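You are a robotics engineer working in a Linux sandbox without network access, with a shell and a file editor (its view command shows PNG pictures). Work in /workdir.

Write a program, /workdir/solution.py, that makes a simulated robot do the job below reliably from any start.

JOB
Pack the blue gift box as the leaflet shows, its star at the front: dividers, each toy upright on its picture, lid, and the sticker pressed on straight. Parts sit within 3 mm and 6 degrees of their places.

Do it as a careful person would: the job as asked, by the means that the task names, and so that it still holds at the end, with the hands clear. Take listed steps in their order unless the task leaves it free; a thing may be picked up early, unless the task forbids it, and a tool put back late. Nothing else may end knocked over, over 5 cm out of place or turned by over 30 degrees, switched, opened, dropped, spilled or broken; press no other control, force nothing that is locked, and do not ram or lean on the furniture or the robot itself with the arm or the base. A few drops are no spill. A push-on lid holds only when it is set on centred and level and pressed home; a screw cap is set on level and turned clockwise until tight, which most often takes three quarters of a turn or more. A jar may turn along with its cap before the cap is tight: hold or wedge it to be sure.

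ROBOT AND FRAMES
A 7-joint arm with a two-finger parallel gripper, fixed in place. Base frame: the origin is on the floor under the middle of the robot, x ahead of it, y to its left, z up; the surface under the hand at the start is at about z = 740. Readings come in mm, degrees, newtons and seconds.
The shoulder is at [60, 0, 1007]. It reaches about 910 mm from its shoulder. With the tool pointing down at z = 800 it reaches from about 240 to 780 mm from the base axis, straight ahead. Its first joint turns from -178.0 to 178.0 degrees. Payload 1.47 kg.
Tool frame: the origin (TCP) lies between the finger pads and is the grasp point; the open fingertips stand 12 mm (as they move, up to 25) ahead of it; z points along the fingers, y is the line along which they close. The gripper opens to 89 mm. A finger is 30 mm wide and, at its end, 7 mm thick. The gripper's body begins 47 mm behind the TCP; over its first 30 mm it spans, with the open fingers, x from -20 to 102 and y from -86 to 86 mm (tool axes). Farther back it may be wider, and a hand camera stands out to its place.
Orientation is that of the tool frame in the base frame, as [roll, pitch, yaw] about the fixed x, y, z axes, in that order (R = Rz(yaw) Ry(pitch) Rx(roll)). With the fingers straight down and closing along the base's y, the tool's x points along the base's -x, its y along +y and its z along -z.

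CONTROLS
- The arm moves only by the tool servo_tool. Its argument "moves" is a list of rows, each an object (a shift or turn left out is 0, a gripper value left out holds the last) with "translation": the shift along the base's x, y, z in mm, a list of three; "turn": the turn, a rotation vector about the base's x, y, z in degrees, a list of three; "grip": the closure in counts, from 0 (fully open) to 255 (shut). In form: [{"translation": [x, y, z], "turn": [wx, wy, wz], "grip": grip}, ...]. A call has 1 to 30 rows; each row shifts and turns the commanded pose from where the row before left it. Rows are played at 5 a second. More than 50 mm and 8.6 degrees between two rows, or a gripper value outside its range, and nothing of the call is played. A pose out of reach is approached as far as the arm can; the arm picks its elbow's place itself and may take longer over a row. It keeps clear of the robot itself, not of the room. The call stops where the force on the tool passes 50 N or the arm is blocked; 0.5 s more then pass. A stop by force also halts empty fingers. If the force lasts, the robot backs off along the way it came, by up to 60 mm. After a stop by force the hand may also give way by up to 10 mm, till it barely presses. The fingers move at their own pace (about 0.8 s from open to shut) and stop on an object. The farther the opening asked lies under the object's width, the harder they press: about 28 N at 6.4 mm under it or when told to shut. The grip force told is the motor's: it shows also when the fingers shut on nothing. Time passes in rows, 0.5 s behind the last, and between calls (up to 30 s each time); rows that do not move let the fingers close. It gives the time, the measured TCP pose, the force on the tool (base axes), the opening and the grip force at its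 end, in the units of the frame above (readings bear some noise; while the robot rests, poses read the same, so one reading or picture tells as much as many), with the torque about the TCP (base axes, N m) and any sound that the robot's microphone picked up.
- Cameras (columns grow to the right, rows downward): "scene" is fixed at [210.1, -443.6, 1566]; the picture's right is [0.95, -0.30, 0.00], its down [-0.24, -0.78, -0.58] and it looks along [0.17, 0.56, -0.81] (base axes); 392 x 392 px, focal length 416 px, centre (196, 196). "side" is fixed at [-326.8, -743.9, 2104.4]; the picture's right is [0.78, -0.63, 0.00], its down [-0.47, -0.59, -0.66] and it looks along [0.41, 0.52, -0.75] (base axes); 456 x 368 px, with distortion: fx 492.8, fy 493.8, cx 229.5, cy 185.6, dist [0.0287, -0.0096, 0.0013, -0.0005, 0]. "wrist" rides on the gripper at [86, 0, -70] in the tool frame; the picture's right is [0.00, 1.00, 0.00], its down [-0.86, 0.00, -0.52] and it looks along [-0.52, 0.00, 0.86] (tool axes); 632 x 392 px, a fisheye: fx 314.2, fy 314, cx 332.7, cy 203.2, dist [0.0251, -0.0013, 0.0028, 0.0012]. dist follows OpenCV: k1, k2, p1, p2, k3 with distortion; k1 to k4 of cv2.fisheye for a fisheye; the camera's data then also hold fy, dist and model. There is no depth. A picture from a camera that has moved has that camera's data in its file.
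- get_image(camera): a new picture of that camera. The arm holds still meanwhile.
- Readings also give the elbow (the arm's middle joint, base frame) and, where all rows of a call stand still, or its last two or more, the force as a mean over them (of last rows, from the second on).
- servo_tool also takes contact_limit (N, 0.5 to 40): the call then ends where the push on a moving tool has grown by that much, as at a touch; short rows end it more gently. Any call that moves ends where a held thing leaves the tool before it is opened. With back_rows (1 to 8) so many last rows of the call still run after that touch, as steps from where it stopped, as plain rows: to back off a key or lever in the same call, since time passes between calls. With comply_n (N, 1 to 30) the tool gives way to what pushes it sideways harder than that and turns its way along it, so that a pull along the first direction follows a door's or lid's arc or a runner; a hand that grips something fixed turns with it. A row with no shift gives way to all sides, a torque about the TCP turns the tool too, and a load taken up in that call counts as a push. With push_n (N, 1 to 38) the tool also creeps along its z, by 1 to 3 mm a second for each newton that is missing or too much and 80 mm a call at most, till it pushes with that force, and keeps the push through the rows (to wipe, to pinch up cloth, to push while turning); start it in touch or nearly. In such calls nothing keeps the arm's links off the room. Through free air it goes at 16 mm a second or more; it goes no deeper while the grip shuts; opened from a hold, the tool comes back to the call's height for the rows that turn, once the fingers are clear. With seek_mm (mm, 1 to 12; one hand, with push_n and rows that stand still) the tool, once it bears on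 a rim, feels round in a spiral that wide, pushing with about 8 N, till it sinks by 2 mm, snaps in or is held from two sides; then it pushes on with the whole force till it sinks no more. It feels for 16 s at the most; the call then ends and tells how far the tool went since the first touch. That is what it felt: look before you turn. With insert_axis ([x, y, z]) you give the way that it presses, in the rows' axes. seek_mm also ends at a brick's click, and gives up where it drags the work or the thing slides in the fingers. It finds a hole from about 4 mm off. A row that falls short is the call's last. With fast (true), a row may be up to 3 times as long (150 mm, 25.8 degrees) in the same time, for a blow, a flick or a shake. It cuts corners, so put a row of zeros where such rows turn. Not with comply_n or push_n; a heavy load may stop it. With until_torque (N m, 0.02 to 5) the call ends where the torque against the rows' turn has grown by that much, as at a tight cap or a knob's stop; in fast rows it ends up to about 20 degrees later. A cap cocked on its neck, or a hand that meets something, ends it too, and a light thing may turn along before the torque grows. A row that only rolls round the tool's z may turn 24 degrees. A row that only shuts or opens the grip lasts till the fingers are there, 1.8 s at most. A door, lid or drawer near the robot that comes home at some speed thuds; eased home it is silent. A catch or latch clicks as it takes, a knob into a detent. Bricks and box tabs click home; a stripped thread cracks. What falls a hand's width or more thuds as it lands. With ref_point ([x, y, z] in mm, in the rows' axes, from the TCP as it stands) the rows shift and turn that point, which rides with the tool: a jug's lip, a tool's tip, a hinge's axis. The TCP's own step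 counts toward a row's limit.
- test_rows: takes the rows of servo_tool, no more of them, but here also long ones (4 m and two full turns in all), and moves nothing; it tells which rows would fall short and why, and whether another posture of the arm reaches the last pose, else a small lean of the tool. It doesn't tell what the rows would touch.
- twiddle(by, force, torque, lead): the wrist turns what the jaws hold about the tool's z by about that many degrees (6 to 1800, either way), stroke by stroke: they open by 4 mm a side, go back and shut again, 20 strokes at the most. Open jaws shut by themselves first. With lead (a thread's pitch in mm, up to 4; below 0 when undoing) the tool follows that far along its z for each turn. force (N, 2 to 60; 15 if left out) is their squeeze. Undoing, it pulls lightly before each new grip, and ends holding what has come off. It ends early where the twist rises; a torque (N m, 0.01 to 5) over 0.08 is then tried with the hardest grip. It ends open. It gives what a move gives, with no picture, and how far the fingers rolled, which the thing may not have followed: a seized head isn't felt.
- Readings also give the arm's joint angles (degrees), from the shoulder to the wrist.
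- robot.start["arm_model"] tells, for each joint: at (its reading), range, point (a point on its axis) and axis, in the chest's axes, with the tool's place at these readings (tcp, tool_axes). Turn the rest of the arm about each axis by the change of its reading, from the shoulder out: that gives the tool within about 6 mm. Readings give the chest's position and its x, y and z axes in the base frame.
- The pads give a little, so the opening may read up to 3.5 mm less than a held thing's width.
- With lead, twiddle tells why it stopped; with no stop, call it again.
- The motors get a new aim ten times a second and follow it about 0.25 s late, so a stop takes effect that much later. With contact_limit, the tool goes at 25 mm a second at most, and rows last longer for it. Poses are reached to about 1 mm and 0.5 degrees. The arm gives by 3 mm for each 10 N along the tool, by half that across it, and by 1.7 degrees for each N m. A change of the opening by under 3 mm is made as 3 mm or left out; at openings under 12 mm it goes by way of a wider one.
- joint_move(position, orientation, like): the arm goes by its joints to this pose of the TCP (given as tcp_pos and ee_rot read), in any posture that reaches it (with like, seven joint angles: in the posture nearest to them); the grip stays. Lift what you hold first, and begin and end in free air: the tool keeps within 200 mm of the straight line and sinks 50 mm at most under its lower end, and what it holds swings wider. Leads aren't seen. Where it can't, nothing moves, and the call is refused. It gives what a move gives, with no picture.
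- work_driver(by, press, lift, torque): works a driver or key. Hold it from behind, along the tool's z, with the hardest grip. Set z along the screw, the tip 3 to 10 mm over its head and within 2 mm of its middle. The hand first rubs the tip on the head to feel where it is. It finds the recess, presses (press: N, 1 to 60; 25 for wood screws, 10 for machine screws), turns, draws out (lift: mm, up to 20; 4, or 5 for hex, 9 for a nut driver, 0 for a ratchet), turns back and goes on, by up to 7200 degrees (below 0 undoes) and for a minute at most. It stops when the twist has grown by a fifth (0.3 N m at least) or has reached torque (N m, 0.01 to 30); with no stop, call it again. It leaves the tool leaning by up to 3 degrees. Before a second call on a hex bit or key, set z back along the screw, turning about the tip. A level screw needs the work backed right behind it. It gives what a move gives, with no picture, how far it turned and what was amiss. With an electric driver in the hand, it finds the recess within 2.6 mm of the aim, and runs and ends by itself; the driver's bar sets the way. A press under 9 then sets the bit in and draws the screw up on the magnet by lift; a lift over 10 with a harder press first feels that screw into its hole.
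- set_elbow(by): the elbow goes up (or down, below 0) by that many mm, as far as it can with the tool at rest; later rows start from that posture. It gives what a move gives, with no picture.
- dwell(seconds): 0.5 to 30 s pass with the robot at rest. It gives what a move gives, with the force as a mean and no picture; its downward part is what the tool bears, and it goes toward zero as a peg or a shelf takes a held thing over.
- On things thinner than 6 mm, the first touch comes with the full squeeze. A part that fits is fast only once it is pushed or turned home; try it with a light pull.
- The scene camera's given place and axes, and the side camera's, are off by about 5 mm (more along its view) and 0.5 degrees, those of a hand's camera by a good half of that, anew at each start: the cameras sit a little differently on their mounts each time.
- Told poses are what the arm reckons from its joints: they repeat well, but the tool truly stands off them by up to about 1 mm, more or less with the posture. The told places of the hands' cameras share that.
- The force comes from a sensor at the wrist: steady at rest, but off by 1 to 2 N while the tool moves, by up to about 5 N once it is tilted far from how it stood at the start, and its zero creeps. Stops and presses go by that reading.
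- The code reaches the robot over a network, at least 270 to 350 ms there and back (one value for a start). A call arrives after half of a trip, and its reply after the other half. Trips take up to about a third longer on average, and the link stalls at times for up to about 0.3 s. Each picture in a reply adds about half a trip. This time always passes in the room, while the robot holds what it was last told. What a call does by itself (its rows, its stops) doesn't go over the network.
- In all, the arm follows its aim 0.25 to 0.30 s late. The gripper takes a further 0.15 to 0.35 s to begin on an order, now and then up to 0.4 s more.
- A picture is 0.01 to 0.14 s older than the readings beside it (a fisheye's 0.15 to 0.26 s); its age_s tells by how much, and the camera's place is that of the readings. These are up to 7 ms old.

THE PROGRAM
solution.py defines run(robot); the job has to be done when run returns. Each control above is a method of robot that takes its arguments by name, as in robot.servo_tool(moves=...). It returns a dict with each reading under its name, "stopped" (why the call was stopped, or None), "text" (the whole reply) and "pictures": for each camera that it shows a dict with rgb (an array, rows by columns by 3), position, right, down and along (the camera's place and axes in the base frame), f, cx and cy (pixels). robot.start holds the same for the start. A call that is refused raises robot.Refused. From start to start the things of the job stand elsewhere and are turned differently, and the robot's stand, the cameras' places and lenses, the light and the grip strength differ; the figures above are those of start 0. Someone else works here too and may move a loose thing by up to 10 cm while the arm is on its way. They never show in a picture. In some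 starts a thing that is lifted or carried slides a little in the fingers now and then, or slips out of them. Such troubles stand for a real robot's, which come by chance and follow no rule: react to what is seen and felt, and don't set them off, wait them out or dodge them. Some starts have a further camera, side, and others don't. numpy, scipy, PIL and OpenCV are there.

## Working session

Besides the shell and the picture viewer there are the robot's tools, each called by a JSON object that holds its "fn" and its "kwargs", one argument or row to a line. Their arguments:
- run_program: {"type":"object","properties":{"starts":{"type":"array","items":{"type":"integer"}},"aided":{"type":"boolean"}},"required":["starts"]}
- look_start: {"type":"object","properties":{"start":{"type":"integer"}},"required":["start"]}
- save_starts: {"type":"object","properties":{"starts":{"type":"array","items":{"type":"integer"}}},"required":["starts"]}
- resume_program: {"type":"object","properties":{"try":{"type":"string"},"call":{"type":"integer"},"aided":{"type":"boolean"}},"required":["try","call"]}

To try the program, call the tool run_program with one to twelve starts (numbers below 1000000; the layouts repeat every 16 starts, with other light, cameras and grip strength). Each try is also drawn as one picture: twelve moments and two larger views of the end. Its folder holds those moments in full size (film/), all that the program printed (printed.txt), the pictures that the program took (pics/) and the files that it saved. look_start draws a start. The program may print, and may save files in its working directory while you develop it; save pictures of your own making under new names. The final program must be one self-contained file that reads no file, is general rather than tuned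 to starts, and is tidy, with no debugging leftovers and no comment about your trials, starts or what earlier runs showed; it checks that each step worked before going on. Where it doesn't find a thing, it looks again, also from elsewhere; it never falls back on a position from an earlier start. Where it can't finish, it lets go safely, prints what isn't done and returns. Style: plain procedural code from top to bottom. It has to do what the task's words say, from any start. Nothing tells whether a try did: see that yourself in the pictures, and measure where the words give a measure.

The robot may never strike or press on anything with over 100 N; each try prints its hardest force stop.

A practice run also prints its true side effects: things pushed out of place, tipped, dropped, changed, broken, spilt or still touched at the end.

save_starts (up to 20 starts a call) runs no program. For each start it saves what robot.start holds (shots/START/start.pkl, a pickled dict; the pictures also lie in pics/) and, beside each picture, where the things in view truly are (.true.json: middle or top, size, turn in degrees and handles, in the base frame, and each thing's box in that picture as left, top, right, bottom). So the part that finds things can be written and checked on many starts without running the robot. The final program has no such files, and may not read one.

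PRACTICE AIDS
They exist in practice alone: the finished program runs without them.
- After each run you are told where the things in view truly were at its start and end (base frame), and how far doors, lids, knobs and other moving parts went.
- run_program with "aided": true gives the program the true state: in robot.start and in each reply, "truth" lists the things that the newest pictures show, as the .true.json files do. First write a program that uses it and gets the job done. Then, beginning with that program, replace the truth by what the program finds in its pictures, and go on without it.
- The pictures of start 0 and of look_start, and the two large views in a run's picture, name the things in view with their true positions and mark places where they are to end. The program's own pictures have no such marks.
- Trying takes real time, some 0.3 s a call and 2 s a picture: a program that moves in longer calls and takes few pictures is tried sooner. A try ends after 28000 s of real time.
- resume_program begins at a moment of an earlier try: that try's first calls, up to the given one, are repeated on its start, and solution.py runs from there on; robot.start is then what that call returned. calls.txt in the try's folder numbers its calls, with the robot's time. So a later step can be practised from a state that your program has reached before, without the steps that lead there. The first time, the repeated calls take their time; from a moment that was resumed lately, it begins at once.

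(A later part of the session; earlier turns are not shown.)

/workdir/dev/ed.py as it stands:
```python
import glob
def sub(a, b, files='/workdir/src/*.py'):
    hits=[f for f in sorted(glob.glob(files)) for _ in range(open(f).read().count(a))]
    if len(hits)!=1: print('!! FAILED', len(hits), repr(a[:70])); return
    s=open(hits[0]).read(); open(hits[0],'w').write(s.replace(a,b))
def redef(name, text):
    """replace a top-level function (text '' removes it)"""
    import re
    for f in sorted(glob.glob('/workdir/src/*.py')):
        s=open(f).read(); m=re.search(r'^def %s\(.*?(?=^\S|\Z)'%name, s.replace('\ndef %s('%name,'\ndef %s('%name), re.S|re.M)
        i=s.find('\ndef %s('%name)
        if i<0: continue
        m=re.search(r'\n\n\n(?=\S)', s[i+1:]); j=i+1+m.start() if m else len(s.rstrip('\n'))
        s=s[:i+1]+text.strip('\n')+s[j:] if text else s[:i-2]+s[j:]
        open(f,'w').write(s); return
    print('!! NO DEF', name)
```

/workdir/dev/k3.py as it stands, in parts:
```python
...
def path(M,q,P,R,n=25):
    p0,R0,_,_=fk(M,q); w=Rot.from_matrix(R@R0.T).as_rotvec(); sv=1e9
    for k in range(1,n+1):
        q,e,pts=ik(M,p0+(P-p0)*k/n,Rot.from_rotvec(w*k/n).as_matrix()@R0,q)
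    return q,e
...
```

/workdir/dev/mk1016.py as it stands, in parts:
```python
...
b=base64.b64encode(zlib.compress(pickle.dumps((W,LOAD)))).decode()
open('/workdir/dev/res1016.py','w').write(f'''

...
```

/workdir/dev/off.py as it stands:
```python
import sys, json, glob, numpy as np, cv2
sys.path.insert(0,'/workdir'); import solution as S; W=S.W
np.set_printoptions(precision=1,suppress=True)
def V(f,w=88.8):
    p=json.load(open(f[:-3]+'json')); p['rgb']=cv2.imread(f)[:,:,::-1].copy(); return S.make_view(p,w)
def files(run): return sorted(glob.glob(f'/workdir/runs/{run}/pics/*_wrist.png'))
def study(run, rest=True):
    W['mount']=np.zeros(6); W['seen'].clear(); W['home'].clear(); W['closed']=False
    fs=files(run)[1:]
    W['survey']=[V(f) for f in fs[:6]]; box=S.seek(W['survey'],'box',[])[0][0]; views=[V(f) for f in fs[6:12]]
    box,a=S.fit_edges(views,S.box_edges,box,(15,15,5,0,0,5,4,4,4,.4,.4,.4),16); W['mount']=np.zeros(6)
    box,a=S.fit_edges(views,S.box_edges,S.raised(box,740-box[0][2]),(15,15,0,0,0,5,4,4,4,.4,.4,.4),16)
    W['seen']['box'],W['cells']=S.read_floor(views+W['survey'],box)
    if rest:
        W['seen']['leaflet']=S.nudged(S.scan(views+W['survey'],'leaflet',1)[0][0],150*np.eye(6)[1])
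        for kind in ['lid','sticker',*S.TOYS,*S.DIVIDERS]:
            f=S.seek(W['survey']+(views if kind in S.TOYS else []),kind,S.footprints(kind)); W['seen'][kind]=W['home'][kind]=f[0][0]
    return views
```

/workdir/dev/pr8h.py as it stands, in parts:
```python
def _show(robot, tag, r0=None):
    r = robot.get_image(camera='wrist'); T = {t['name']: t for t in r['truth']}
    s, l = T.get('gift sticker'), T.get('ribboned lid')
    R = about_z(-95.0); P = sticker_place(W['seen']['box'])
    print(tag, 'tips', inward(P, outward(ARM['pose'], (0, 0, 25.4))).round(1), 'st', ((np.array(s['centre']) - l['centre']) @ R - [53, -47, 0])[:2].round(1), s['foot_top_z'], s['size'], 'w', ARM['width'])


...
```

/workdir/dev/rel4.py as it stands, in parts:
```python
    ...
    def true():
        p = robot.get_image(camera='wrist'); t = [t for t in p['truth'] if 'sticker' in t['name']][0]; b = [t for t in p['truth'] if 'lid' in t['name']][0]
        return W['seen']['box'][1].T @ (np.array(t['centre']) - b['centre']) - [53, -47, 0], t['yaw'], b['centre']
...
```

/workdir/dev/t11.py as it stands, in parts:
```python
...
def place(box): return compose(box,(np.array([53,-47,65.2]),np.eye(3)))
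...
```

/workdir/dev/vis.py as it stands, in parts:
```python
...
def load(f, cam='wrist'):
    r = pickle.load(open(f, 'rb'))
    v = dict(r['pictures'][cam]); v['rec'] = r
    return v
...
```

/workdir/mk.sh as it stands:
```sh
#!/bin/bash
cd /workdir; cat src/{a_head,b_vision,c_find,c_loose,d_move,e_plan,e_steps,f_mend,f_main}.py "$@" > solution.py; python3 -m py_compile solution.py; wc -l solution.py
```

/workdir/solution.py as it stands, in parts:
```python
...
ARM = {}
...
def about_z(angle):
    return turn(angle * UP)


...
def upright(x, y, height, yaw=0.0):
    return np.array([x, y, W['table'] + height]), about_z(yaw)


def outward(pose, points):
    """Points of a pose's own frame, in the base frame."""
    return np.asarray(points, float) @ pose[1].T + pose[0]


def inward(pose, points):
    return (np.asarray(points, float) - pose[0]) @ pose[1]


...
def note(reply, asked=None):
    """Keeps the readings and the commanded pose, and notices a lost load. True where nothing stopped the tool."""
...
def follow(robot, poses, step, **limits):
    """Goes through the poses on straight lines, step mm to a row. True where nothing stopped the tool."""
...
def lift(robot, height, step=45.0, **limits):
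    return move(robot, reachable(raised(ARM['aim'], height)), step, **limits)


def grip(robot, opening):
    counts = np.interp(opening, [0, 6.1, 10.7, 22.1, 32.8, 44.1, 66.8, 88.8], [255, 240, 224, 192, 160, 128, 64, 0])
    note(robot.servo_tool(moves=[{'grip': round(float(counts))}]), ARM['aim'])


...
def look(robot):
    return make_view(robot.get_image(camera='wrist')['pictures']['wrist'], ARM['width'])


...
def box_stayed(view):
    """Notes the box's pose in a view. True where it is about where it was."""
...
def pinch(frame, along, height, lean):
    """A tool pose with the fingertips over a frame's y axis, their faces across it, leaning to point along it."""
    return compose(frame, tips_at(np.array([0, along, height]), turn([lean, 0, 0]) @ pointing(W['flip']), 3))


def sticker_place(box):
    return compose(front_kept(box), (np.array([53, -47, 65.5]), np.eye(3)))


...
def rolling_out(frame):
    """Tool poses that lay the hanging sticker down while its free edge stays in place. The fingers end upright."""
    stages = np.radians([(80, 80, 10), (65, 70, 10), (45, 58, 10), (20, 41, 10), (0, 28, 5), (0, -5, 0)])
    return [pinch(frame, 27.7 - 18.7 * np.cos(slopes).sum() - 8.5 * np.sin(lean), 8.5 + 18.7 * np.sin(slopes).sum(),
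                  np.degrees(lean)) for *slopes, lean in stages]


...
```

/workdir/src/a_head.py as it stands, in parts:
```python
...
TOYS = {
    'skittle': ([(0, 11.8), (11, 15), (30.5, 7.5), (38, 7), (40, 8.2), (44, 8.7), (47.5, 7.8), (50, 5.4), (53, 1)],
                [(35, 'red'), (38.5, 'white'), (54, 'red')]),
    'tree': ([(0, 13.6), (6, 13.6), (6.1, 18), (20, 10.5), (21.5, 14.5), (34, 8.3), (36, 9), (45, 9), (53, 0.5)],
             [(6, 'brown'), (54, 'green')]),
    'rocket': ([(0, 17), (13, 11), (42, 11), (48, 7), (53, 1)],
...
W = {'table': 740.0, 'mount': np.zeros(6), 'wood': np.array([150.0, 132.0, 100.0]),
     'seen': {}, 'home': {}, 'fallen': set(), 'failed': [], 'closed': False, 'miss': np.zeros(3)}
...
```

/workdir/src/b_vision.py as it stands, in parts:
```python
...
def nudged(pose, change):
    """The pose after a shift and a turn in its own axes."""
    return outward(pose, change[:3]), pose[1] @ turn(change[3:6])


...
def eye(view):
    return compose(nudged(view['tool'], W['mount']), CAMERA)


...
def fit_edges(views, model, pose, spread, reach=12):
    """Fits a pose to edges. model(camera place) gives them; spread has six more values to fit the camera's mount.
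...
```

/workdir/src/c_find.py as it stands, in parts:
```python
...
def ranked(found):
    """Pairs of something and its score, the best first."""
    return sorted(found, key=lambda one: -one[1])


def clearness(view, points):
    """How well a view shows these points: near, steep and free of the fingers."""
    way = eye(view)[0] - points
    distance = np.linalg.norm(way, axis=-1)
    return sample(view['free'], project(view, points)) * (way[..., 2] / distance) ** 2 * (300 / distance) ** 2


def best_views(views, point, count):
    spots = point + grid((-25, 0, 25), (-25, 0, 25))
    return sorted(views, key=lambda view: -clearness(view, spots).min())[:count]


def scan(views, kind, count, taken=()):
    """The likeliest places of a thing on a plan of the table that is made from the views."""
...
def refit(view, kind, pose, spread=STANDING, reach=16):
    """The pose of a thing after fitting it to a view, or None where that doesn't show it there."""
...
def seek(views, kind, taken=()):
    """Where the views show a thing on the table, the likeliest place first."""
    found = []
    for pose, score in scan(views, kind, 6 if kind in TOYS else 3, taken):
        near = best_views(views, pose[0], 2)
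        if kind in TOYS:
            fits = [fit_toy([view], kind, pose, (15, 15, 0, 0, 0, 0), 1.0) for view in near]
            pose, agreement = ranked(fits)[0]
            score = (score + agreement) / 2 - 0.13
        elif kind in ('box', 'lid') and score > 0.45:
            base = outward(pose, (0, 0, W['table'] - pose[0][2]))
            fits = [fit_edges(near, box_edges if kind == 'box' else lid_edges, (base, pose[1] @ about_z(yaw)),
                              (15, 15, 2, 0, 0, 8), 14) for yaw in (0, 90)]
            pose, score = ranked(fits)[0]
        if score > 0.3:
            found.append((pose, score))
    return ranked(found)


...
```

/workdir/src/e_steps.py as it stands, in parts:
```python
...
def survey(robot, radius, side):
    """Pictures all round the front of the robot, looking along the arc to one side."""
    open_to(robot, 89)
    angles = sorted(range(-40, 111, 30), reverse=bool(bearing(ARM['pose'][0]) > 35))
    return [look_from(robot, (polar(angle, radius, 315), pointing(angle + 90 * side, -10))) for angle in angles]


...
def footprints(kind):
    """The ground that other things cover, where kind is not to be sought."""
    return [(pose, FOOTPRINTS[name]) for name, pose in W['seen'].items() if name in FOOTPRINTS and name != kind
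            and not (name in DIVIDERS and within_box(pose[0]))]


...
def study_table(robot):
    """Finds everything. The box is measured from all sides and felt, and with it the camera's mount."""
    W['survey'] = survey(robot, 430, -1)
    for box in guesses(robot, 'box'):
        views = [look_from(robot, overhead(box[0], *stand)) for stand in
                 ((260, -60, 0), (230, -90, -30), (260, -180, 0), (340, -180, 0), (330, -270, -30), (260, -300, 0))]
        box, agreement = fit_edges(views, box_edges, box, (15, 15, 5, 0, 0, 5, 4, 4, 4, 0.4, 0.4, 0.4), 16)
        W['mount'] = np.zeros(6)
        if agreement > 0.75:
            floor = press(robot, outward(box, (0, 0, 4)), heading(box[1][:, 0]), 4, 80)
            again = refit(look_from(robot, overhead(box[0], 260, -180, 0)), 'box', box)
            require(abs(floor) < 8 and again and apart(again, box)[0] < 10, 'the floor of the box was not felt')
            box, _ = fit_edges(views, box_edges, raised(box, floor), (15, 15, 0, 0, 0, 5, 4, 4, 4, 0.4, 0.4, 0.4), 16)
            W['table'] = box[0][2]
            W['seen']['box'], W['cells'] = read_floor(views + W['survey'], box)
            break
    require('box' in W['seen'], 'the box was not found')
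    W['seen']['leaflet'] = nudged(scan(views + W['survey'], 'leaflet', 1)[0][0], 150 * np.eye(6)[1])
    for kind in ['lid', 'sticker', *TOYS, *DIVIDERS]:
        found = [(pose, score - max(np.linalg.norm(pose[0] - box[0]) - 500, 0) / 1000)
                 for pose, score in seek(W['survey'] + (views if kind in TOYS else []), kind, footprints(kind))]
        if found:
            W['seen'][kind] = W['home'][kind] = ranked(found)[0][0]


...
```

```bash
cd /workdir/dev && cat > e200.py <<'EOF'
from ed import *
sub('''    return sorted(views, key=lambda view: -clearness(view, spots).min())[:count]''',
'''    rated = [(view, clearness(view, spots)) for view in views]
    return [view for view, _ in ranked((view, clear.min() + clear.mean() / 10) for view, clear in rated)[:count]]''')
sub('''            pose, score = ranked(fits)[0]
        if score > 0.3:''','''            pose, score = ranked(fits)[0]
        elif kind == 'sticker':
            score = min(score, fit_edges(near, sticker_edges, pose, (15, 15, 2, 0, 0, 8), 10)[1] - 0.2)
        if score > 0.3:''')
sub('''        found = [(pose, score - max(np.linalg.norm(pose[0] - box[0]) - 500, 0) / 1000)
                 for pose, score in seek(W['survey'] + (views if kind in TOYS else []), kind, footprints(kind))]
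        if found:
            W['seen'][kind] = W['home'][kind] = ranked(found)[0][0]
''','''        found = seek(W['survey'] + (views if kind in TOYS else []), kind, footprints(kind))
        if not found and len(W['survey']) < 12:
            W['survey'] += survey(robot, 560, 1)
            found = seek(W['survey'], kind, footprints(kind))
        if found:
            W['seen'][kind] = W['home'][kind] = ranked(
                (pose, score - max(np.linalg.norm(pose[0] - box[0]) - 500, 0) / 1000) for pose, score in found)[0][0]
''')
EOF
python3 e200.py; cd .. && ./mk.sh && cat > dev/sv2.py <<'EOF'
import sys,os,time; sys.path.insert(0,'/workdir/dev')
from off import *
def truth(start):
    T={}
    for s in [start%16]+[k for k in range(100,160) if k%16==start%16]:
        for f in glob.glob(f'/workdir/shots/{s}/pics/*.true.json'):
            for t in json.load(open(f))['things']:
                T.setdefault(t['name'],set()).add(tuple(t['centre'][:2]))
    return T
for run in sys.argv[1:]:
    T=truth(int(run.split('start')[1]))
    try:
        W['mount']=np.zeros(6); W['seen'].clear(); W['home'].clear(); W['closed']=False
        views=study(run,False); box=W['seen']['box']
    except Exception as e:
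        print(run,'ERR',repr(e)); continue
    W['seen']['leaflet']=S.nudged(S.scan(views+W['survey'],'leaflet',1)[0][0],150*np.eye(6)[1])
    out=[]
    for kind in ['lid','sticker',*S.TOYS,*S.DIVIDERS]:
        f=S.seek(W['survey']+(views if kind in S.TOYS else []),kind,S.footprints(kind))
        if not f: out.append(f'{kind}:NONE'); continue
        f=S.ranked((p,s-max(np.linalg.norm(p[0]-box[0])-500,0)/1000) for p,s in f)
        W['seen'][kind]=W['home'][kind]=f[0][0]
        key=kind.split()[0] if kind in S.DIVIDERS else kind
        c=[p for n,ps in T.items() if key in n for p in ps]
        e=min([np.hypot(*(f[0][0][0][:2]-p)) for p in c],default=-1)
        if e>10 or e<0 or kind=='sticker' or f[0][1]<0.42: out.append(f'{kind}:{e:.0f}mm {f[0][1]:.2f}/{f[1][1] if len(f)>1 else 0:.2f}')
    print(run,' '.join(out),flush=True)
EOF
python3 -c "
import json,glob
print({t['name'] for f in glob.glob('shots/0/pics/*.true.json') for t in json.load(open(f))['things']})"; grep -n "^DIVIDERS" -A4 src/a_head.py
(time python3 dev/sv2.py $(ls runs | grep '^095_') 081_start1019 081_start1021) > /tmp/a.txt 2>&1 &
python3 dev/sv2.py $(ls runs | grep '^096_') 081_start1037 081_start1010 > /tmp/b.txt 2>&1; wait; cat /tmp/a.txt /tmp/b.txt
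```

```text
1964 solution.py
{'gift sticker', 'wooden tower', 'ribboned lid', 'wooden lighthouse', 'wooden bell', 'wooden cupcake', 'wooden drum', 'wooden rocket', 'wooden tree', 'wooden skittle', 'wooden toadstool', 'long divider', 'short divider', 'toy gift box'}
58:DIVIDERS = {'back divider': (169, 'white', (0, 24.75, 0)), 'front divider': (169, 'white', (0, -24.75, 0)),
59-            'right divider': (151, 'yellow', (27.75, 0, 90)), 'left divider': (151, 'yellow', (-27.75, 0, 90))}
60-CELLS = [(x, y) for y in (49.5, 0, -49.5) for x in (55.5, 0, -55.5)]
61-# How far above a toy's foot the fingertips take it.
62-GRIP_HEIGHT = {'drum': 41.0, 'tower': 40.0, 'toadstool': 38.0}
095_start1040 sticker:1mm 0.75/0.00 back divider:-1mm 0.69/0.62 front divider:-1mm 0.62/0.00 right divider:-1mm 0.72/0.65 left divider:-1mm 0.65/0.32
095_start1041 sticker:2mm 0.62/0.00 back divider:-1mm 0.74/0.64 front divider:-1mm 0.64/0.31 right divider:-1mm 0.69/0.64 left divider:-1mm 0.64/0.24
095_start1042 sticker:2mm 0.67/0.00 back divider:-1mm 0.63/0.60 front divider:-1mm 0.60/0.00 right divider:-1mm 0.67/0.66 left divider:-1mm 0.66/0.18
095_start1043 sticker:5mm 0.79/0.00 back divider:-1mm 0.66/0.61 front divider:-1mm 0.61/0.00 right divider:-1mm 0.65/0.60 left divider:-1mm 0.60/0.20
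095_start1044 sticker:2mm 0.70/0.00 back divider:-1mm 0.64/0.59 front divider:-1mm 0.59/0.00 right divider:-1mm 0.61/0.60 left divider:-1mm 0.60/0.22
095_start1045 sticker:1mm 0.73/0.00 back divider:-1mm 0.66/0.64 front divider:-1mm 0.64/0.00 right divider:-1mm 0.64/0.61 left divider:-1mm 0.61/0.21
095_start1046 sticker:1mm 0.59/0.00 back divider:-1mm 0.70/0.63 front divider:-1mm 0.63/0.00 right divider:-1mm 0.74/0.65 left divider:-1mm 0.65/0.27
095_start1047 sticker:1mm 0.69/0.00 back divider:-1mm 0.73/0.60 front divider:-1mm 0.60/0.00 right divider:-1mm 0.69/0.65 left divider:-1mm 0.65/0.26
081_start1019 sticker:2mm 0.57/0.00 back divider:-1mm 0.65/0.64 front divider:-1mm 0.64/0.00 right divider:-1mm 0.66/0.64 left divider:-1mm 0.64/0.20
081_start1021 sticker:0mm 0.77/0.00 back divider:-1mm 0.63/0.62 front divider:-1mm 0.62/0.00 right divider:-1mm 0.62/0.58 left divider:-1mm 0.58/0.25

real	5m44.417s
user	5m36.749s
sys	0m2.002s
096_start1048 sticker:2mm 0.80/0.00 back divider:-1mm 0.63/0.60 front divider:-1mm 0.60/0.00 right divider:-1mm 0.65/0.62 left divider:-1mm 0.62/0.20
096_start1049 sticker:2mm 0.73/0.00 back divider:-1mm 0.72/0.69 front divider:-1mm 0.69/0.00 right divider:-1mm 0.72/0.70 left divider:-1mm 0.70/0.33
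096_start1050 sticker:1mm 0.80/0.00 back divider:-1mm 0.70/0.68 front divider:-1mm 0.68/0.00 right divider:-1mm 0.71/0.68 left divider:-1mm 0.68/0.29
096_start1051 sticker:1mm 0.78/0.00 back divider:-1mm 0.69/0.55 front divider:-1mm 0.55/0.00 right divider:-1mm 0.66/0.64 left divider:-1mm 0.64/0.16
096_start1052 sticker:0mm 0.73/0.00 back divider:-1mm 0.74/0.65 front divider:-1mm 0.65/0.33 right divider:-1mm 0.68/0.63 left divider:-1mm 0.63/0.22
096_start1053 sticker:3mm 0.75/0.00 back divider:-1mm 0.73/0.69 front divider:-1mm 0.69/0.00 right divider:-1mm 0.67/0.67 left divider:-1mm 0.67/0.25
096_start1054 sticker:3mm 0.60/0.00 back divider:-1mm 0.70/0.62 front divider:-1mm 0.62/0.00 right divider:-1mm 0.73/0.67 left divider:-1mm 0.67/0.28
096_start1055 sticker:1mm 0.68/0.00 back divider:-1mm 0.72/0.64 front divider:-1mm 0.64/0.00 right divider:-1mm 0.68/0.65 left divider:-1mm 0.65/0.23
081_start1037 sticker:0mm 0.73/0.00 back divider:-1mm 0.67/0.65 front divider:-1mm 0.65/0.00 right divider:-1mm 0.72/0.64 left divider:-1mm 0.64/0.26
081_start1010 sticker:1mm 0.64/0.00 back divider:-1mm 0.67/0.48 front divider:-1mm 0.48/0.00 right divider:-1mm 0.65/0.62 left divider:-1mm 0.62/0.16
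```

```bash
cd /workdir && n=$(grep -n "def take_sticker\|^# -.*sticker" src/e_steps.py | head -1 | cut -d: -f1); sed -n "$n,\$p" src/e_steps.py; cat dev/chk.py
```

```text
# ---------------------------------------------------------------- sticker

def pinch(frame, along, height, lean):
    """A tool pose with the fingertips over a frame's y axis, their faces across it, leaning to point along it."""
    return compose(frame, tips_at(np.array([0, along, height]), turn([lean, 0, 0]) @ pointing(W['flip']), 3))


def sticker_place(box):
    return compose(front_kept(box), (np.array([53, -47, 65.5]), np.eye(3)))


def over_feeder(sticker):
    """A stand above the sticker, with the hand that way round in which its last joint suits the feeder and the lid."""
    def strain(flip):
        at_feeder, at_lid = (abs(roll((pose[0], pose[1] @ pointing(flip))))
                             for pose in (sticker, sticker_place(W['seen']['box'])))
        return max(at_feeder, at_lid - 30)

    W['flip'] = min((0, 180), key=strain)
    return pinch(sticker, -10, 85, 0)


def peel_sticker(robot):
    """Scoops the overhanging end up on one finger, pinches it and peels the sticker off its feeder."""
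    sticker, _ = locate(robot, 'sticker', over_feeder, 32)
    W['seen']['sticker'] = sticker
    open_to(robot, 18)
    move(robot, pinch(sticker, -38, 40, 42))
    require(move(robot, pinch(sticker, -38, -2, 42), 5, contact_limit=8), 'the hand met something at the feeder')
    follow(robot, [pinch(sticker, -15.6, -2, 42), pinch(sticker, -13, 4, 42)], 2)
    # A force stop would halt the fingers half way.
    for _ in range(2):
        open_to(robot, 0)
    move(robot, pinch(sticker, -21, 36, 42), 3)
    move(robot, pinch(sticker, -21, 70, 42), 10)
    unfold(robot, pinch(sticker, -40, 140, 10))
    require(refit(look(robot), 'sticker', sticker, STANDING, 8) is None, 'the sticker stayed on its feeder')
    LOAD.update(kind='sticker', narrowest=-1, source=pinch(sticker, 20, 20, 10), held=(42 * UP, np.eye(3)))


def rolling_out(frame):
    """Tool poses that lay the hanging sticker down while its free edge stays in place. The fingers end upright."""
    stages = np.radians([(80, 80, 10), (65, 70, 10), (45, 58, 10), (20, 41, 10), (0, 28, 5), (0, -5, 0)])
    return [pinch(frame, 27.7 - 18.7 * np.cos(slopes).sum() - 8.5 * np.sin(lean), 8.5 + 18.7 * np.sin(slopes).sum(),
                  np.degrees(lean)) for *slopes, lean in stages]


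def lead_to_place(robot):
    """Slides the sticker sideways to its place while only its free edge touches. Gives the frame to lay it in."""
    for _ in range(4):
        view = look(robot)
        require(box_stayed(view), 'the box would not stay in place')
        place = sticker_place(W['seen']['box'])
        seen = refit(view, 'free end', nudged(place, 28 * np.eye(6)[1]), (6, 6, 0, 15, 0, 1), 24)
        require(seen, 'the sticker does not bend onto the lid')
        miss, hand = inward(place, [seen[0], ARM['aim'][0]])[:, 0]
        frame = outward(place, (hand - miss, 0, 0)), place[1]
        if abs(miss) < 1:
            break
        move(robot, rolling_out(frame)[3], 1, contact_limit=3)
    return frame


def lay_sticker(robot):
    """Rolls the sticker out on the lid. One finger presses it on before the other comes off its glue."""
    if not LOAD:
        peel_sticker(robot)
    keep_box(locate(robot, 'box', lambda box: raised(rolling_out(sticker_place(box))[0], 35), 0)[0])
    path = rolling_out(sticker_place(W['seen']['box']))
    move(robot, raised(path[0], 6))
    follow(robot, path[:4], 2, contact_limit=3)
    frame = lead_to_place(robot)
    follow(robot, rolling_out(frame)[4:], 2, contact_limit=3)
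    LOAD.clear()
    grip(robot, 13)
    lift(robot, -18, 1, contact_limit=6)
    let_go(robot, 37)


def find_sticker(robot):
    """Looks down on the closed box. Gives the sticker's pose."""
    box, view = locate(robot, 'box', lambda guess: overhead(sticker_place(guess)[0], 220, -180, -15), 89)
    keep_box(box)
    sticker = refit(view, 'laid', sticker_place(box))
    require(sticker, 'the sticker is not on the lid')
    return sticker


def press_sticker(robot):
    """Presses the sticker on all over, and tries the lid once more."""
    before = find_sticker(robot)
    for spot in outward(before, grid((-7, 7), (20, 7, -7, -20))):
        require(abs(press(robot, spot, heading(before[1][:, 0]), 12, 25)) < 3, 'the sticker was not felt')
    press_lid(robot)
    after = find_sticker(robot)
    require(apart(before, after)[0] < 12, 'the box moved under the fingers')
    return np.less(apart(after, sticker_place(W['seen']['box'])), (3, 6)).all()
import sys, numpy as np
# per line: start | box x y yaw | 4 dividers x y | skittle tree rocket bell lighthouse toadstool drum cupcake tower (x y) | lid x y yaw | sticker x y yaw
names='skit tree rock bell ligh toad drum cupc towe'.split()
cells=[(-55.5,49.5),(0,49.5),(55.5,49.5),(-55.5,0),(0,0),(55.5,0),(-55.5,-49.5),(0,-49.5),(55.5,-49.5)]
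for l in sys.stdin:
    if not l.strip(): continue
    s,b,d,t,lid,st=[np.array(p.split(),float) for p in l.split('|')]
    best=None
    for dy in (-.5,-.25,0,.25,.5):
        a=np.radians(b[2]+dy); R=np.array([[np.cos(a),-np.sin(a)],[np.sin(a),np.cos(a)]])
        loc=lambda p:(p.reshape(-1,2)-b[:2])@R
        e=np.linalg.norm(loc(t)-cells,axis=1)
        if dy==0: 
            de=[min(np.linalg.norm(p-q) for q in np.array([(0,24.75),(0,-24.75),(27.75,0),(-27.75,0)])) for p in loc(d)]
            print(int(s[0]),'toys max %.1f (%s)'%(e.max(),names[e.argmax()]),np.round(e,1),'div %.1f'%max(de),'lid %.1f'%np.linalg.norm(lid[:2]-b[:2]),'sticker',np.round(loc(st[:2])[0]-[53,-47],1),'%+d deg'%((st[2]-b[2]+180)%360-180))
```

```bash
cd /workdir && cat dev/pr8h.py dev/pr9.py dev/x8.py dev/dbg.py; grep -n "^def grip" -A22 src/d_move.py; grep -n "^def let_go" -A14 src/*.py; grep -n "^def lift" -A8 src/d_move.py;  grep -n "^def follow" -A32 src/d_move.py; sed -n 460,480p runs/096_start1048/calls.txt | cut -c1-200
```

```text
def _show(robot, tag, r0=None):
    r = robot.get_image(camera='wrist'); T = {t['name']: t for t in r['truth']}
    s, l = T.get('gift sticker'), T.get('ribboned lid')
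    R = about_z(-95.0); P = sticker_place(W['seen']['box'])
    print(tag, 'tips', inward(P, outward(ARM['pose'], (0, 0, 25.4))).round(1), 'st', ((np.array(s['centre']) - l['centre']) @ R - [53, -47, 0])[:2].round(1), s['foot_top_z'], s['size'], 'w', ARM['width'])


def run(robot):
    note(robot.start); W.update(mount=np.array([1.9563569766169457, 0.10670679122148989, -1.8317021289669275, 0.2607675593349317, -0.031103943660564844, -0.11267619055905032]), closed=True, flip=0); W['seen']['box'] = upright(506, 285, 0, -95)
    W['flip'] = 0 if pinch(W['seen']['box'], 0, 0, 0)[1][:, 1] @ ARM['pose'][1][:, 1] > 0 else 180
    view = look(robot); box_stayed(view); place = sticker_place(W['seen']['box'])
    frame = outward(place, (inward(place, ARM['aim'][0])[0], 0, 0)), place[1]
    follow(robot, rolling_out(frame)[4:], 2, contact_limit=3); _show(robot, 5)
    for w in (13, 20, 28, 36, 50):
        grip(robot, w); _show(robot, w)
    lift(robot, 28, 10); _show(robot, 'up')


def run(robot):
    note(robot.start)
    persist(robot, study_table)
    persist(robot, close_lid)
    persist(robot, press_lid)
    persist(robot, lay_sticker)
    persist(robot, press_sticker)


def lift(robot, height, step=45.0, _f=lift, **limits):
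    r = _f(robot, height, step, **limits)
    if height == -18: print('  press at', inward(sticker_place(W['seen']['box']), outward(ARM['pose'], (0, 0, 25.4))))
    return r


# ======== practice wrapper
import pickle, sys, time, warnings; warnings.filterwarnings("ignore", "Gimbal")
np.set_printoptions(precision=1, suppress=True, linewidth=200)
_LOG = open('log.txt', 'w'); _N = {'pic': 0, 'call': 0, 'truth': [], 'all': {}}
def _log(*a): print(*a, file=_LOG, flush=True)
def _p(pose): return None if pose is None else f"{pose[0]} {Rotation.from_matrix(pose[1]).as_euler('xyz', degrees=True)}"
def _chain():
    f = sys._getframe(2); o = []
    while f and f.f_code.co_name not in ('run', '_run'):
        if f.f_code.co_name[0] not in '<_' and f.f_code.co_name not in ('follow', 'g', 'look', 'look_from', 'persist'): o.append(f.f_code.co_name)
        f = f.f_back
    return '<'.join(o[:3])
def _nm(k): return ('long' if DIVIDERS[k][0] > 160 else 'short') + ' divider' if k in DIVIDERS else k.replace('free end', 'sticker').replace('laid', 'sticker')
def _held():
    T = [t for t in _N['truth'] if LOAD and _nm(LOAD['kind']) in t['name']]
    if not T: return ''
    t = min(T, key=lambda t: np.linalg.norm(t['centre'] - outward(ARM['pose'], (0, 0, 30))))
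    return f"HELD {t['name']} {inward(ARM['pose'], t['centre'])} tilt {t['tilt']} w {ARM['width']}"
class _Spy:
    def __init__(s, r): s.r = r; s.start = r.start; s.Refused = r.Refused
    def __getattr__(s, n):
        def call(**k):
            _N['call'] += 1
            try: r = getattr(s.r, n)(**k)
            except s.r.Refused as e:
                _N['call'] -= 1; _log('  REFUSED', n, str(e)[:160], k if n == 'joint_move' else ''); raise
            if n == 'get_image':
                name = f"p{_N['pic']:03d}"; _N['pic'] += 1; _N['truth'] = r.get('truth', [])
                pickle.dump(dict(r, p=ARM['pose'][0], R=ARM['pose'][1], width=ARM['width'], W={k: v for k, v in W.items() if k != 'survey'}, LOAD=dict(LOAD), call=_N['call']), open(name + '.pkl', 'wb'))
                _log(f"#{_N['call']} {name}", _chain(), _held())
            else:
                snd = [l for l in r['text'].split('\n') if 'sound' in l or 'heard' in l]
                _log(f" #{_N['call']} {r['time_s']:.0f}s", _chain(), r['tcp_pos'], 'F', r['contact_force'], 'w', r['width'], 'q', [int(a) for a in r['joint angles']], *(['STOP', r['stopped'][15:50]] if r['stopped'] else []), *snd)
                if snd or (r['stopped'] and 'contact_limit' not in k): print('!', _N['call'], _chain(), LOAD.get('kind'), round(r['tcp_pos'][2]), (r['stopped'] or '')[15:45], *snd)
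            return r
        return call
def _wrap(name, fmt):
    if name not in globals(): return
    f = globals()[name]
    def g(*a, **k):
        r = f(*a, **k); _log('   ', name, fmt(r, *a)); return r
    globals()[name] = g
def _tr(kind, pose):
    t = [t for t in _N['truth'] if _nm(kind) in t['name']]
    if not t or pose is None: return ''
    t = min(t, key=lambda t: np.linalg.norm(t['centre'] - pose[0])); return f"TRUE {t['centre']} {t['yaw']} tilt {t['tilt']}"
def _rel(kind):
    b = [t for t in _N['truth'] if 'gift box' in t['name']]; t = [t for t in _N['truth'] if kind in t['name']]
    if not b or not t: return None
    box = W['seen']['box']
    return box[1].T @ (np.array(t[0]['centre']) - b[0]['centre'])
_wrap('refit', lambda r, v, kind, pose, *a: f"{kind} {_p(r)} d {None if r is None else inward(pose, r[0])} q {_N.get('q', 0):.2f} {_tr(kind, r or pose)}")
_wrap('measure_load', lambda r, v: f"{LOAD['kind']} {_p(LOAD['held'])}")
_wrap('seek', lambda r, v, kind, *a: f"{kind} {[(p[0][:2].round().tolist(), round(float(q), 2)) for p, q in r[:3]]}")
_wrap('study_table', lambda r, *a: f"{W['mount']} {_p(W['seen']['box'])} {list(W['cells'])}")
_wrap('find_toy', lambda r, robot, kind: f"{kind} {(r := np.linalg.norm(r)):.1f} " + (f"ERR {inward(W['seen']['box'], W['seen'][kind][0])[:2] - W['cells'][kind]} true {None if _rel(kind) is None else _rel(kind)[:2] - W['cells'][kind]}" if r < 30 else ''))
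for _n in ('sink', 'press'): _wrap(_n, lambda r, *a: f'{r:.1f}')
for _n in ('slip_between_walls', 'divider_seated', 'lid_seated'): _wrap(_n, lambda r, *a: r)
for _n in ('fit_edges', 'fit_toy'):
    def _g(*a, _f=globals()[_n], **k):
        r = _f(*a, **k); _N['q'] = r[1]; return r
    globals()[_n] = _g
def _sticker(r, *a):
    t = [t for t in _N['truth'] if 'sticker' in t['name']]; b = [t for t in _N['truth'] if 'lid' in t['name']]; R = W['seen']['box'][1]
    if t and b: print('sticker true', (R.T @ (np.array(t[0]['centre']) - b[0]['centre']) - [53, -47, 0])[:2], int(wrap(t[0]['yaw'] - heading(R[:, 0])).round()), t[0]['foot_top_z'], 'lid', b[0]['foot_top_z'], 'flip', W['flip'], 'lays', _N.get('lays'))
_wrap('press_sticker', _sticker)
def _rf(v, kind, pose, *a, _f=refit):
    r = _f(v, kind, pose, *a)
    if kind in ('free end', 'laid'): _N.setdefault('lays', []).append(r and inward(pose, r[0])[:2].round(1).tolist())
    return r
refit = _rf
def _toys(robot, _f=close_lid):
    if 'said' not in _N:
        _N['said'] = 1; print('toys', ' '.join(f"{k[:4]} {v}" for k, v in _N['all'].items()), 'table', round(W['table'], 1))
    return _f(robot)
close_lid = _toys
def _ft(robot, kind, _f=find_toy):
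    r = _f(robot, kind); e = _rel(kind)
    if 1.6 < np.linalg.norm(r) < 8: print('A', kind, f"{np.linalg.norm(r):.1f}/{np.nan if e is None else np.linalg.norm(e[:2] - W['cells'][kind]):.1f}")
    _N['all'][kind] = f"{np.linalg.norm(r):.1f}/{np.nan if e is None else np.linalg.norm(e[:2] - W['cells'][kind]):.1f}"
    return r
find_toy = _ft
def _se(robot, kind, _f=search):
    P = _f(robot, kind); c = outward(P, (0, 0, -18 if kind in DIVIDERS else 22 if kind == 'lid' else 0))
    t = min([t for t in _N['truth'] if _nm(kind) in t['name']], key=lambda t: np.linalg.norm(t['centre'] - c), default=None)
    print('S', _N['call'], kind, 'box' * int(within_box(c)), f"z{c[2] - W['table']:.0f} t{tilt(P):.0f}", t and f"e{np.linalg.norm(t['centre'] - c):.0f} t{t['tilt']}")
    return P
search = _se
def _sn(kind, pose, around, _f=snug_hold):
    h = _f(kind, pose, around); t = h[0][1]
    print(f" N c{h[3]:.1f} o{h[1]:.0f} lean{180 - tilt(t):.0f} tip{tip_height(t, h[1]) - W['table']:.0f} skew{np.degrees(np.arcsin(abs(t[1][:, 1] @ h[2][1][:, 2]))):.0f}")
    return h
snug_hold = _sn
def _bh(kind, holds, around, _f=best_hold):
    h = _f(kind, holds, around)
    if h and sys._getframe(1).f_code.co_name != 'drag': print(f" H c{h[3]:.0f} o{h[1]:.0f} lean{180 - tilt(h[0][1]):.0f} z{compose(inverse(h[0][1]), h[2])[1][2, 2]:.1f}")
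    return h
best_hold = _bh
_wrap('any_pose', lambda r, v, kind, place: f"{kind} {place} -> {_p(r[0])} {r[1]:.2f}")
for _n in ('drag', 'lay_on_rim', 'put_back'):
    def _g(*a, _f=globals()[_n], _n=_n):
        print(' ', _n, _N['call'], end=' '); r = _f(*a); print('' if r is None else r); return r
    globals()[_n] = _g
def _init(s, text):
    Exception.__init__(s, text); print('T', _N['call'], text); _log('TROUBLE', text)
Trouble.__init__ = _init
_run = run
def run(robot):
    t = time.process_time()
    try: _run(_Spy(robot))
    except Trouble as e: print("GAVE UP", e)
    except SystemExit: pass
    finally: print('cpu', round(time.process_time() - t), 'pics', _N['pic'])
100:def grip(robot, opening):
101-    counts = np.interp(opening, [0, 6.1, 10.7, 22.1, 32.8, 44.1, 66.8, 88.8], [255, 240, 224, 192, 160, 128, 64, 0])
102-    note(robot.servo_tool(moves=[{'grip': round(float(counts))}]), ARM['aim'])
103-
104-
105-def open_to(robot, opening):
106-    """Sets the opening of fingers that hold nothing."""
107-    if not LOAD and abs(ARM['width'] - opening) > 2:
108-        grip(robot, opening)
109-
110-
111-def usual_posture(pose):
112-    """About what the joints read at a tool pose with the elbow up."""
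113-    return np.array([bearing(pose[0]), 10, 0, 115, 0, 60, roll(pose)])
114-
115-
116-def axes_at(robot, joints):
117-    """The tool's axes at these joint angles."""
118-    model = robot.start['arm_model']
119-    axes = np.array(model['tool_axes'], float).T
120-    for axis, change in zip(model['axis'][::-1], (joints - model['at'])[::-1]):
121-        axes = turn(np.multiply(axis, change)) @ axes
122-    return axes
src/e_steps.py:160:def let_go(robot, wider):
src/e_steps.py-161-    LOAD.clear()
src/e_steps.py-162-    open_to(robot, ARM['width'] + wider)
src/e_steps.py-163-    lift(robot, 28, 10)
src/e_steps.py-164-    lift(robot, 50)
src/e_steps.py-165-
src/e_steps.py-166-
src/e_steps.py-167-def sink(robot, pose):
src/e_steps.py-168-    """Lowers the tool to a pose and on until it bears. Gives how far above the pose it stopped."""
src/e_steps.py-169-    if move(robot, raised(pose, 6), 3, contact_limit=5):
src/e_steps.py-170-        move(robot, raised(pose, -6), 1.5, contact_limit=5)
src/e_steps.py-171-    return ARM['pose'][0][2] - pose[0][2]
src/e_steps.py-172-
src/e_steps.py-173-
src/e_steps.py-174-def free_hand(robot, for_good):
96:def lift(robot, height, step=45.0, **limits):
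97-    return move(robot, reachable(raised(ARM['aim'], height)), step, **limits)
98-
99-
100-def grip(robot, opening):
101-    counts = np.interp(opening, [0, 6.1, 10.7, 22.1, 32.8, 44.1, 66.8, 88.8], [255, 240, 224, 192, 160, 128, 64, 0])
102-    note(robot.servo_tool(moves=[{'grip': round(float(counts))}]), ARM['aim'])
103-
104-
81:def follow(robot, poses, step, **limits):
82-    """Goes through the poses on straight lines, step mm to a row. True where nothing stopped the tool."""
83-    rows = []
84-    for start, end in zip([ARM['aim']] + poses, poses):
85-        shift = end[0] - start[0]
86-        spin = Rotation.from_matrix(end[1] @ start[1].T).as_rotvec(degrees=True)
87-        count = int(max(np.linalg.norm(shift) / step, np.linalg.norm(spin) / 8)) + 1
88-        rows += [{'translation': (shift / count).tolist(), 'turn': (spin / count).tolist()}] * count
89-    return all(note(robot.servo_tool(moves=rows[k:k + 30], **limits), poses[-1]) for k in range(0, len(rows), 30))
90-
91-
92-def move(robot, pose, step=45.0, **limits):
93-    return follow(robot, [pose], step, **limits)
94-
95-
96-def lift(robot, height, step=45.0, **limits):
97-    return move(robot, reachable(raised(ARM['aim'], height)), step, **limits)
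98-
99-
100-def grip(robot, opening):
101-    counts = np.interp(opening, [0, 6.1, 10.7, 22.1, 32.8, 44.1, 66.8, 88.8], [255, 240, 224, 192, 160, 128, 64, 0])
102-    note(robot.servo_tool(moves=[{'grip': round(float(counts))}]), ARM['aim'])
103-
104-
105-def open_to(robot, opening):
106-    """Sets the opening of fingers that hold nothing."""
107-    if not LOAD and abs(ARM['width'] - opening) > 2:
108-        grip(robot, opening)
109-
110-
111-def usual_posture(pose):
112-    """About what the joints read at a tool pose with the elbow up."""
113-    return np.array([bearing(pose[0]), 10, 0, 115, 0, 60, roll(pose)])
460 842.0 s servo_tool
461 847.3 s servo_tool
462 847.6 s get_image
463 849.1 s servo_tool
464 849.5 s get_image
465 852.9 s servo_tool
466 854.3 s servo_tool
467 858.2 s servo_tool
468 859.9 s servo_tool
469 861.3 s servo_tool
470 862.5 s servo_tool
471 864.4 s servo_tool
472 865.4 s servo_tool
473 867.5 s joint_move
474 868.7 s servo_tool
475 869.1 s get_image
476 871.7 s servo_tool
477 873.0 s servo_tool
478 875.1 s joint_move
479 876.4 s servo_tool
480 878.3 s servo_tool
```

```bash
cd /workdir && cp solution.py final_v7.py && cat > dev/pr10.py <<'EOF'


def _f(robot, tag):
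    r = robot.dwell(seconds=0.6); print('   F', tag, (np.array(r['contact_force']) @ about_z(-95.0)).round(2))


def run(robot):
    note(robot.start); W.update(mount=np.array([1.9563569766169457, 0.10670679122148989, -1.8317021289669275, 0.2607675593349317, -0.031103943660564844, -0.11267619055905032]), closed=True, flip=0); W['seen']['box'] = upright(506, 285, 0, -95)
    W['flip'] = 0 if pinch(W['seen']['box'], 0, 0, 0)[1][:, 1] @ ARM['pose'][1][:, 1] > 0 else 180
    view = look(robot); box_stayed(view); place = sticker_place(W['seen']['box'])
    frame = outward(place, (inward(place, ARM['aim'][0])[0], 0, 0)), place[1]
    _f(robot, 3); _show(robot, 3)
    follow(robot, rolling_out(frame)[4:5], 2, contact_limit=3); _f(robot, 4); _show(robot, 4)
    follow(robot, rolling_out(frame)[5:], 2, contact_limit=3); _f(robot, 5); _show(robot, 5)
    grip(robot, 13); _f(robot, 13); _show(robot, 13)
    for k in range(7):
        ok = lift(robot, -1.5, 1, contact_limit=6); _f(robot, k); _show(robot, k)
        if not ok: break
    grip(robot, 50); _f(robot, 50); _show(robot, 50)
    lift(robot, 28, 10); _show(robot, 'up')
EOF
./mk.sh dev/pr8h.py dev/pr10.py
```

```text
1999 solution.py
```

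{"fn": "resume_program", "kwargs": {
  "try": "096_start1048",
  "call": 464,
  "aided": true
}}

```text
start 1048: the program ran to its end; ended at 889 s after 38 calls; force stops 0; side effects: none; picture: runs/106_start1048/film.png
truly, at the start (base frame, mm): toy gift box middle [502.0, 278.0, 771.0], turned -96.0 degrees; long divider middle [330.0, 536.0, 763.0], turned -82.0 degrees; short divider middle [296.0, 531.0, 763.0], turned -82.0 degrees; long divider middle [397.0, 546.0, 763.0], turned -82.0 degrees; short divider middle [363.0, 541.0, 763.0], turned -82.0 degrees; wooden skittle middle [600.0, 86.0, 766.0], turned -174.0 degrees; wooden tree middle [313.0, 152.0, 766.0], turned 140.0 degrees; wooden rocket middle [316.0, 354.0, 766.0], turned -98.0 degrees; wooden bell middle [395.0, 46.0, 766.0], turned 126.0 degrees; wooden lighthouse middle [490.0, -126.0, 766.0], turned 26.0 degrees; wooden toadstool middle [308.0, 216.0, 766.0], turned -3.0 degrees; wooden drum middle [351.0, -74.0, 763.0], turned 168.0 degrees; wooden cupcake middle [348.0, -203.0, 766.0], turned -98.0 degrees; wooden tower middle [506.0, 94.0, 766.0], turned 84.0 degrees; ribboned lid middle [530.0, 542.0, 762.0], turned -92.0 degrees; gift sticker middle [593.0, -28.0, 816.0], turned -97.0 degrees
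truly, at the end (base frame, mm): toy gift box middle [505.0, 284.0, 771.0], turned -95.0 degrees; long divider middle [529.0, 282.0, 762.0], turned -95.0 degrees; short divider middle [507.0, 311.0, 762.0], turned 175.0 degrees; long divider middle [480.0, 286.0, 762.0], turned -95.0 degrees; short divider middle [502.0, 256.0, 762.0], turned 175.0 degrees; wooden skittle middle [559.0, 334.0, 770.0], turned 96.0 degrees; wooden tree middle [554.0, 280.0, 770.0], turned 110.0 degrees; wooden rocket middle [548.0, 225.0, 770.0], turned -157.0 degrees; wooden bell middle [509.0, 340.0, 770.0], turned -159.0 degrees; wooden lighthouse middle [503.0, 283.0, 770.0], turned 41.0 degrees; wooden toadstool middle [500.0, 229.0, 770.0], turned 42.0 degrees; wooden drum middle [461.0, 343.0, 767.0], turned -176.0 degrees; wooden cupcake middle [456.0, 288.0, 770.0], turned -68.0 degrees; wooden tower middle [450.0, 233.0, 770.0], turned 69.0 degrees; ribboned lid middle [505.0, 284.0, 806.0], turned -95.0 degrees; gift sticker middle [454.0, 235.0, 805.0], turned -95.0 degrees
   F 3 [0.02 0.91 0.2 ]
3 tips [-0.1 -6.5 26.5] st [-0.4  7.4] [805.0, 844.0] [44.0, 56.0, 0.0] w 0.4
   F 4 [0.38 1.44 0.  ]
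4 tips [-0.3 -7.5 16.4] st [-0.4  8.4] [805.0, 834.0] [44.0, 56.0, 0.0] w 0.4
   F 5 [-0.07  2.    2.5 ]
5 tips [-0.1 -8.7  7. ] st [-0.5  9.4] [805.0, 824.0] [44.0, 56.0, 0.0] w 0.4
   F 13 [0.08 1.41 0.2 ]
13 tips [-0.2 -8.9  5.6] st [-0.2  5.4] [805.0, 823.0] [44.0, 56.0, 0.0] w 12.7
   F 0 [0.02 0.91 0.5 ]
0 tips [-0.1 -8.9  4.7] st [-0.2  5.4] [805.0, 823.0] [44.0, 56.0, 0.0] w 12.7
   F 1 [0.1  1.11 0.1 ]
1 tips [-0.3 -8.9  2.7] st [-0.2  5.4] [805.0, 823.0] [44.0, 56.0, 0.0] w 12.7
   F 2 [0.08 1.41 0.2 ]
2 tips [-0.2 -8.9  1.7] st [-0.2  5.4] [805.0, 823.0] [44.0, 56.0, 0.0] w 12.7
   F 3 [-0.1  1.1  0.2]
3 tips [-0.2 -8.8 -0.5] st [-0.2  5.4] [805.0, 823.0] [44.0, 56.0, 0.0] w 12.7
   F 4 [-0.15  1.69  2.4 ]
4 tips [-0.4 -8.6 -0.6] st [-0.2  5.4] [805.0, 823.0] [44.0, 56.0, 0.0] w 12.7
   F 5 [1.25 1.82 6.1 ]
5 tips [-0.3 -8.6 -0.9] st [-0.2  5.4] [805.0, 823.0] [44.0, 56.0, 0.0] w 12.7
   F 6 [1.39 1.33 8.1 ]
6 tips [-0.4 -7.4 -1.2] st [-0.3  6.4] [805.0, 823.0] [44.0, 56.0, 0.0] w 13.3
   F 50 [-0.1  1.2  0.2]
50 tips [-0.4 -8.4 -0.8] st [0.3 0.5] [805.0, 806.0] [44.0, 56.0, 0.0] w 49.7
up tips [ 0.  -9.5 22.7] st [0.3 0.5] [805.0, 806.0] [44.0, 56.0, 0.0] w 50.1
```

```bash
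cd /workdir && cat > dev/pr11.py <<'EOF'


def _f(robot, tag):
    r = robot.dwell(seconds=0.6); print('   F', tag, (np.array(r['contact_force']) @ about_z(-95.0)).round(2), end=' ')


def _m(robot):
    view = look(robot); box_stayed(view); place = sticker_place(W['seen']['box'])
    seen = refit(view, 'free end', nudged(place, [0, 28, 0, -25, 0, 0]), (6, 6, 0, 0, 0, 3), 24)
    print('MEAS', seen and (inward(place, seen[0]) - [0, 28, 0]).round(1), W['seen']['box'][0].round(1))


def run(robot):
    note(robot.start); W.update(mount=np.array([1.9563569766169457, 0.10670679122148989, -1.8317021289669275, 0.2607675593349317, -0.031103943660564844, -0.11267619055905032]), closed=True, flip=0); W['seen']['box'] = upright(506, 285, 0, -95)
    W['flip'] = 0 if pinch(W['seen']['box'], 0, 0, 0)[1][:, 1] @ ARM['pose'][1][:, 1] > 0 else 180
    view = look(robot); box_stayed(view); place = sticker_place(W['seen']['box'])
    frame = outward(place, (inward(place, ARM['aim'][0])[0], 0, 0)), place[1]
    follow(robot, rolling_out(frame)[4:], 2, contact_limit=3); _f(robot, 5); _show(robot, 5); _m(robot)
    for k in (4, 3, 2, 1, 0):
        print(follow(robot, rolling_out(frame)[k:k + 1], 2), end=' '); _f(robot, k); _show(robot, k)
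    lift(robot, 15, 2); _f(robot, 'up'); _show(robot, 'up'); print([t for t in robot.get_image(camera='wrist')['truth'] if 'lid' in t['name']])
EOF
./mk.sh dev/pr8h.py dev/pr11.py; grep -n "^def nudged" -A5 src/*.py
```

```text
2000 solution.py
src/b_vision.py:67:def nudged(pose, change):
src/b_vision.py-68-    """The pose after a shift and a turn in its own axes."""
src/b_vision.py-69-    return outward(pose, change[:3]), pose[1] @ turn(change[3:6])
src/b_vision.py-70-
src/b_vision.py-71-
src/b_vision.py-72-def grid(xs, ys, zs=(0,)):
```

{"fn": "resume_program", "kwargs": {
  "try": "096_start1048",
  "call": 464,
  "aided": true
}}

```text
start 1048: the program ran to its end; ended at 877 s after 24 calls; force stops 0; side effects: tb label is still touched; picture: runs/107_start1048/film.png
truly, at the start (base frame, mm): toy gift box middle [502.0, 278.0, 771.0], turned -96.0 degrees; long divider middle [330.0, 536.0, 763.0], turned -82.0 degrees; short divider middle [296.0, 531.0, 763.0], turned -82.0 degrees; long divider middle [397.0, 546.0, 763.0], turned -82.0 degrees; short divider middle [363.0, 541.0, 763.0], turned -82.0 degrees; wooden skittle middle [600.0, 86.0, 766.0], turned -174.0 degrees; wooden tree middle [313.0, 152.0, 766.0], turned 140.0 degrees; wooden rocket middle [316.0, 354.0, 766.0], turned -98.0 degrees; wooden bell middle [395.0, 46.0, 766.0], turned 126.0 degrees; wooden lighthouse middle [490.0, -126.0, 766.0], turned 26.0 degrees; wooden toadstool middle [308.0, 216.0, 766.0], turned -3.0 degrees; wooden drum middle [351.0, -74.0, 763.0], turned 168.0 degrees; wooden cupcake middle [348.0, -203.0, 766.0], turned -98.0 degrees; wooden tower middle [506.0, 94.0, 766.0], turned 84.0 degrees; ribboned lid middle [530.0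, 542.0, 762.0], turned -92.0 degrees; gift sticker middle [593.0, -28.0, 816.0], turned -97.0 degrees
truly, at the end (base frame, mm): toy gift box middle [504.0, 284.0, 771.0], turned -95.0 degrees; ribboned lid middle [504.0, 284.0, 807.0], turned -95.0 degrees; gift sticker middle [476.0, 234.0, 849.0], turned -95.0 degrees; leaflet middle [751.0, 277.0, 873.0], turned -93.0 degrees; label feeder middle [647.0, -35.0, 777.0], turned -97.0 degrees; card block middle [346.0, 539.0, 747.0], turned 8.0 degrees
   F 5 [0.47 1.55 1.9 ] 5 tips [-0.3 -9.   7. ] st [-0.4  8.4] [805.0, 824.0] [44.0, 56.0, 0.0] w 0.4
MEAS [-3.9 -0.4  0.2] [504.3 284.3 740. ]
True    F 4 [-0.23  0.38  0.2 ] 4 tips [ 0.  -8.7 16.4] st [-0.4  8.4] [806.0, 834.0] [44.0, 56.0, 0.0] w 0.4
True    F 3 [0.12 0.91 0.  ] 3 tips [ 0.2 -5.9 26. ] st [-0.6 10.4] [806.0, 843.0] [44.0, 56.0, 0.0] w 0.4
True    F 2 [-0.21  1.29  0.1 ] 2 tips [-0.1  3.4 36.7] st [ 0.  14.5] [806.0, 854.0] [44.0, 56.0, 0.0] w 0.4
True    F 1 [0.  1.1 0.2] 1 tips [-0.  12.5 42.1] st [-0.4 19.5] [806.0, 859.0] [44.0, 56.0, 0.0] w 0.4
True    F 0 [0.1  1.11 0.  ] 0 tips [ 0.1 19.8 44.4] st [ 0.2 23.6] [806.0, 862.0] [44.0, 56.0, 0.0] w 0.4
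   F up [-0.19  0.99  0.2 ] up tips [-0.5 20.2 59.6] st [-0.7 23.5] [821.0, 876.0] [44.0, 56.0, 0.0] w 0.4
[{'name': 'ribboned lid', 'centre': [504.0, 284.0, 807.0], 'size': [184.0, 166.0, 45.0], 'yaw': -95.0, 'tilt': 0, 'foot_top_z': [784.0, 830.0]}]
```

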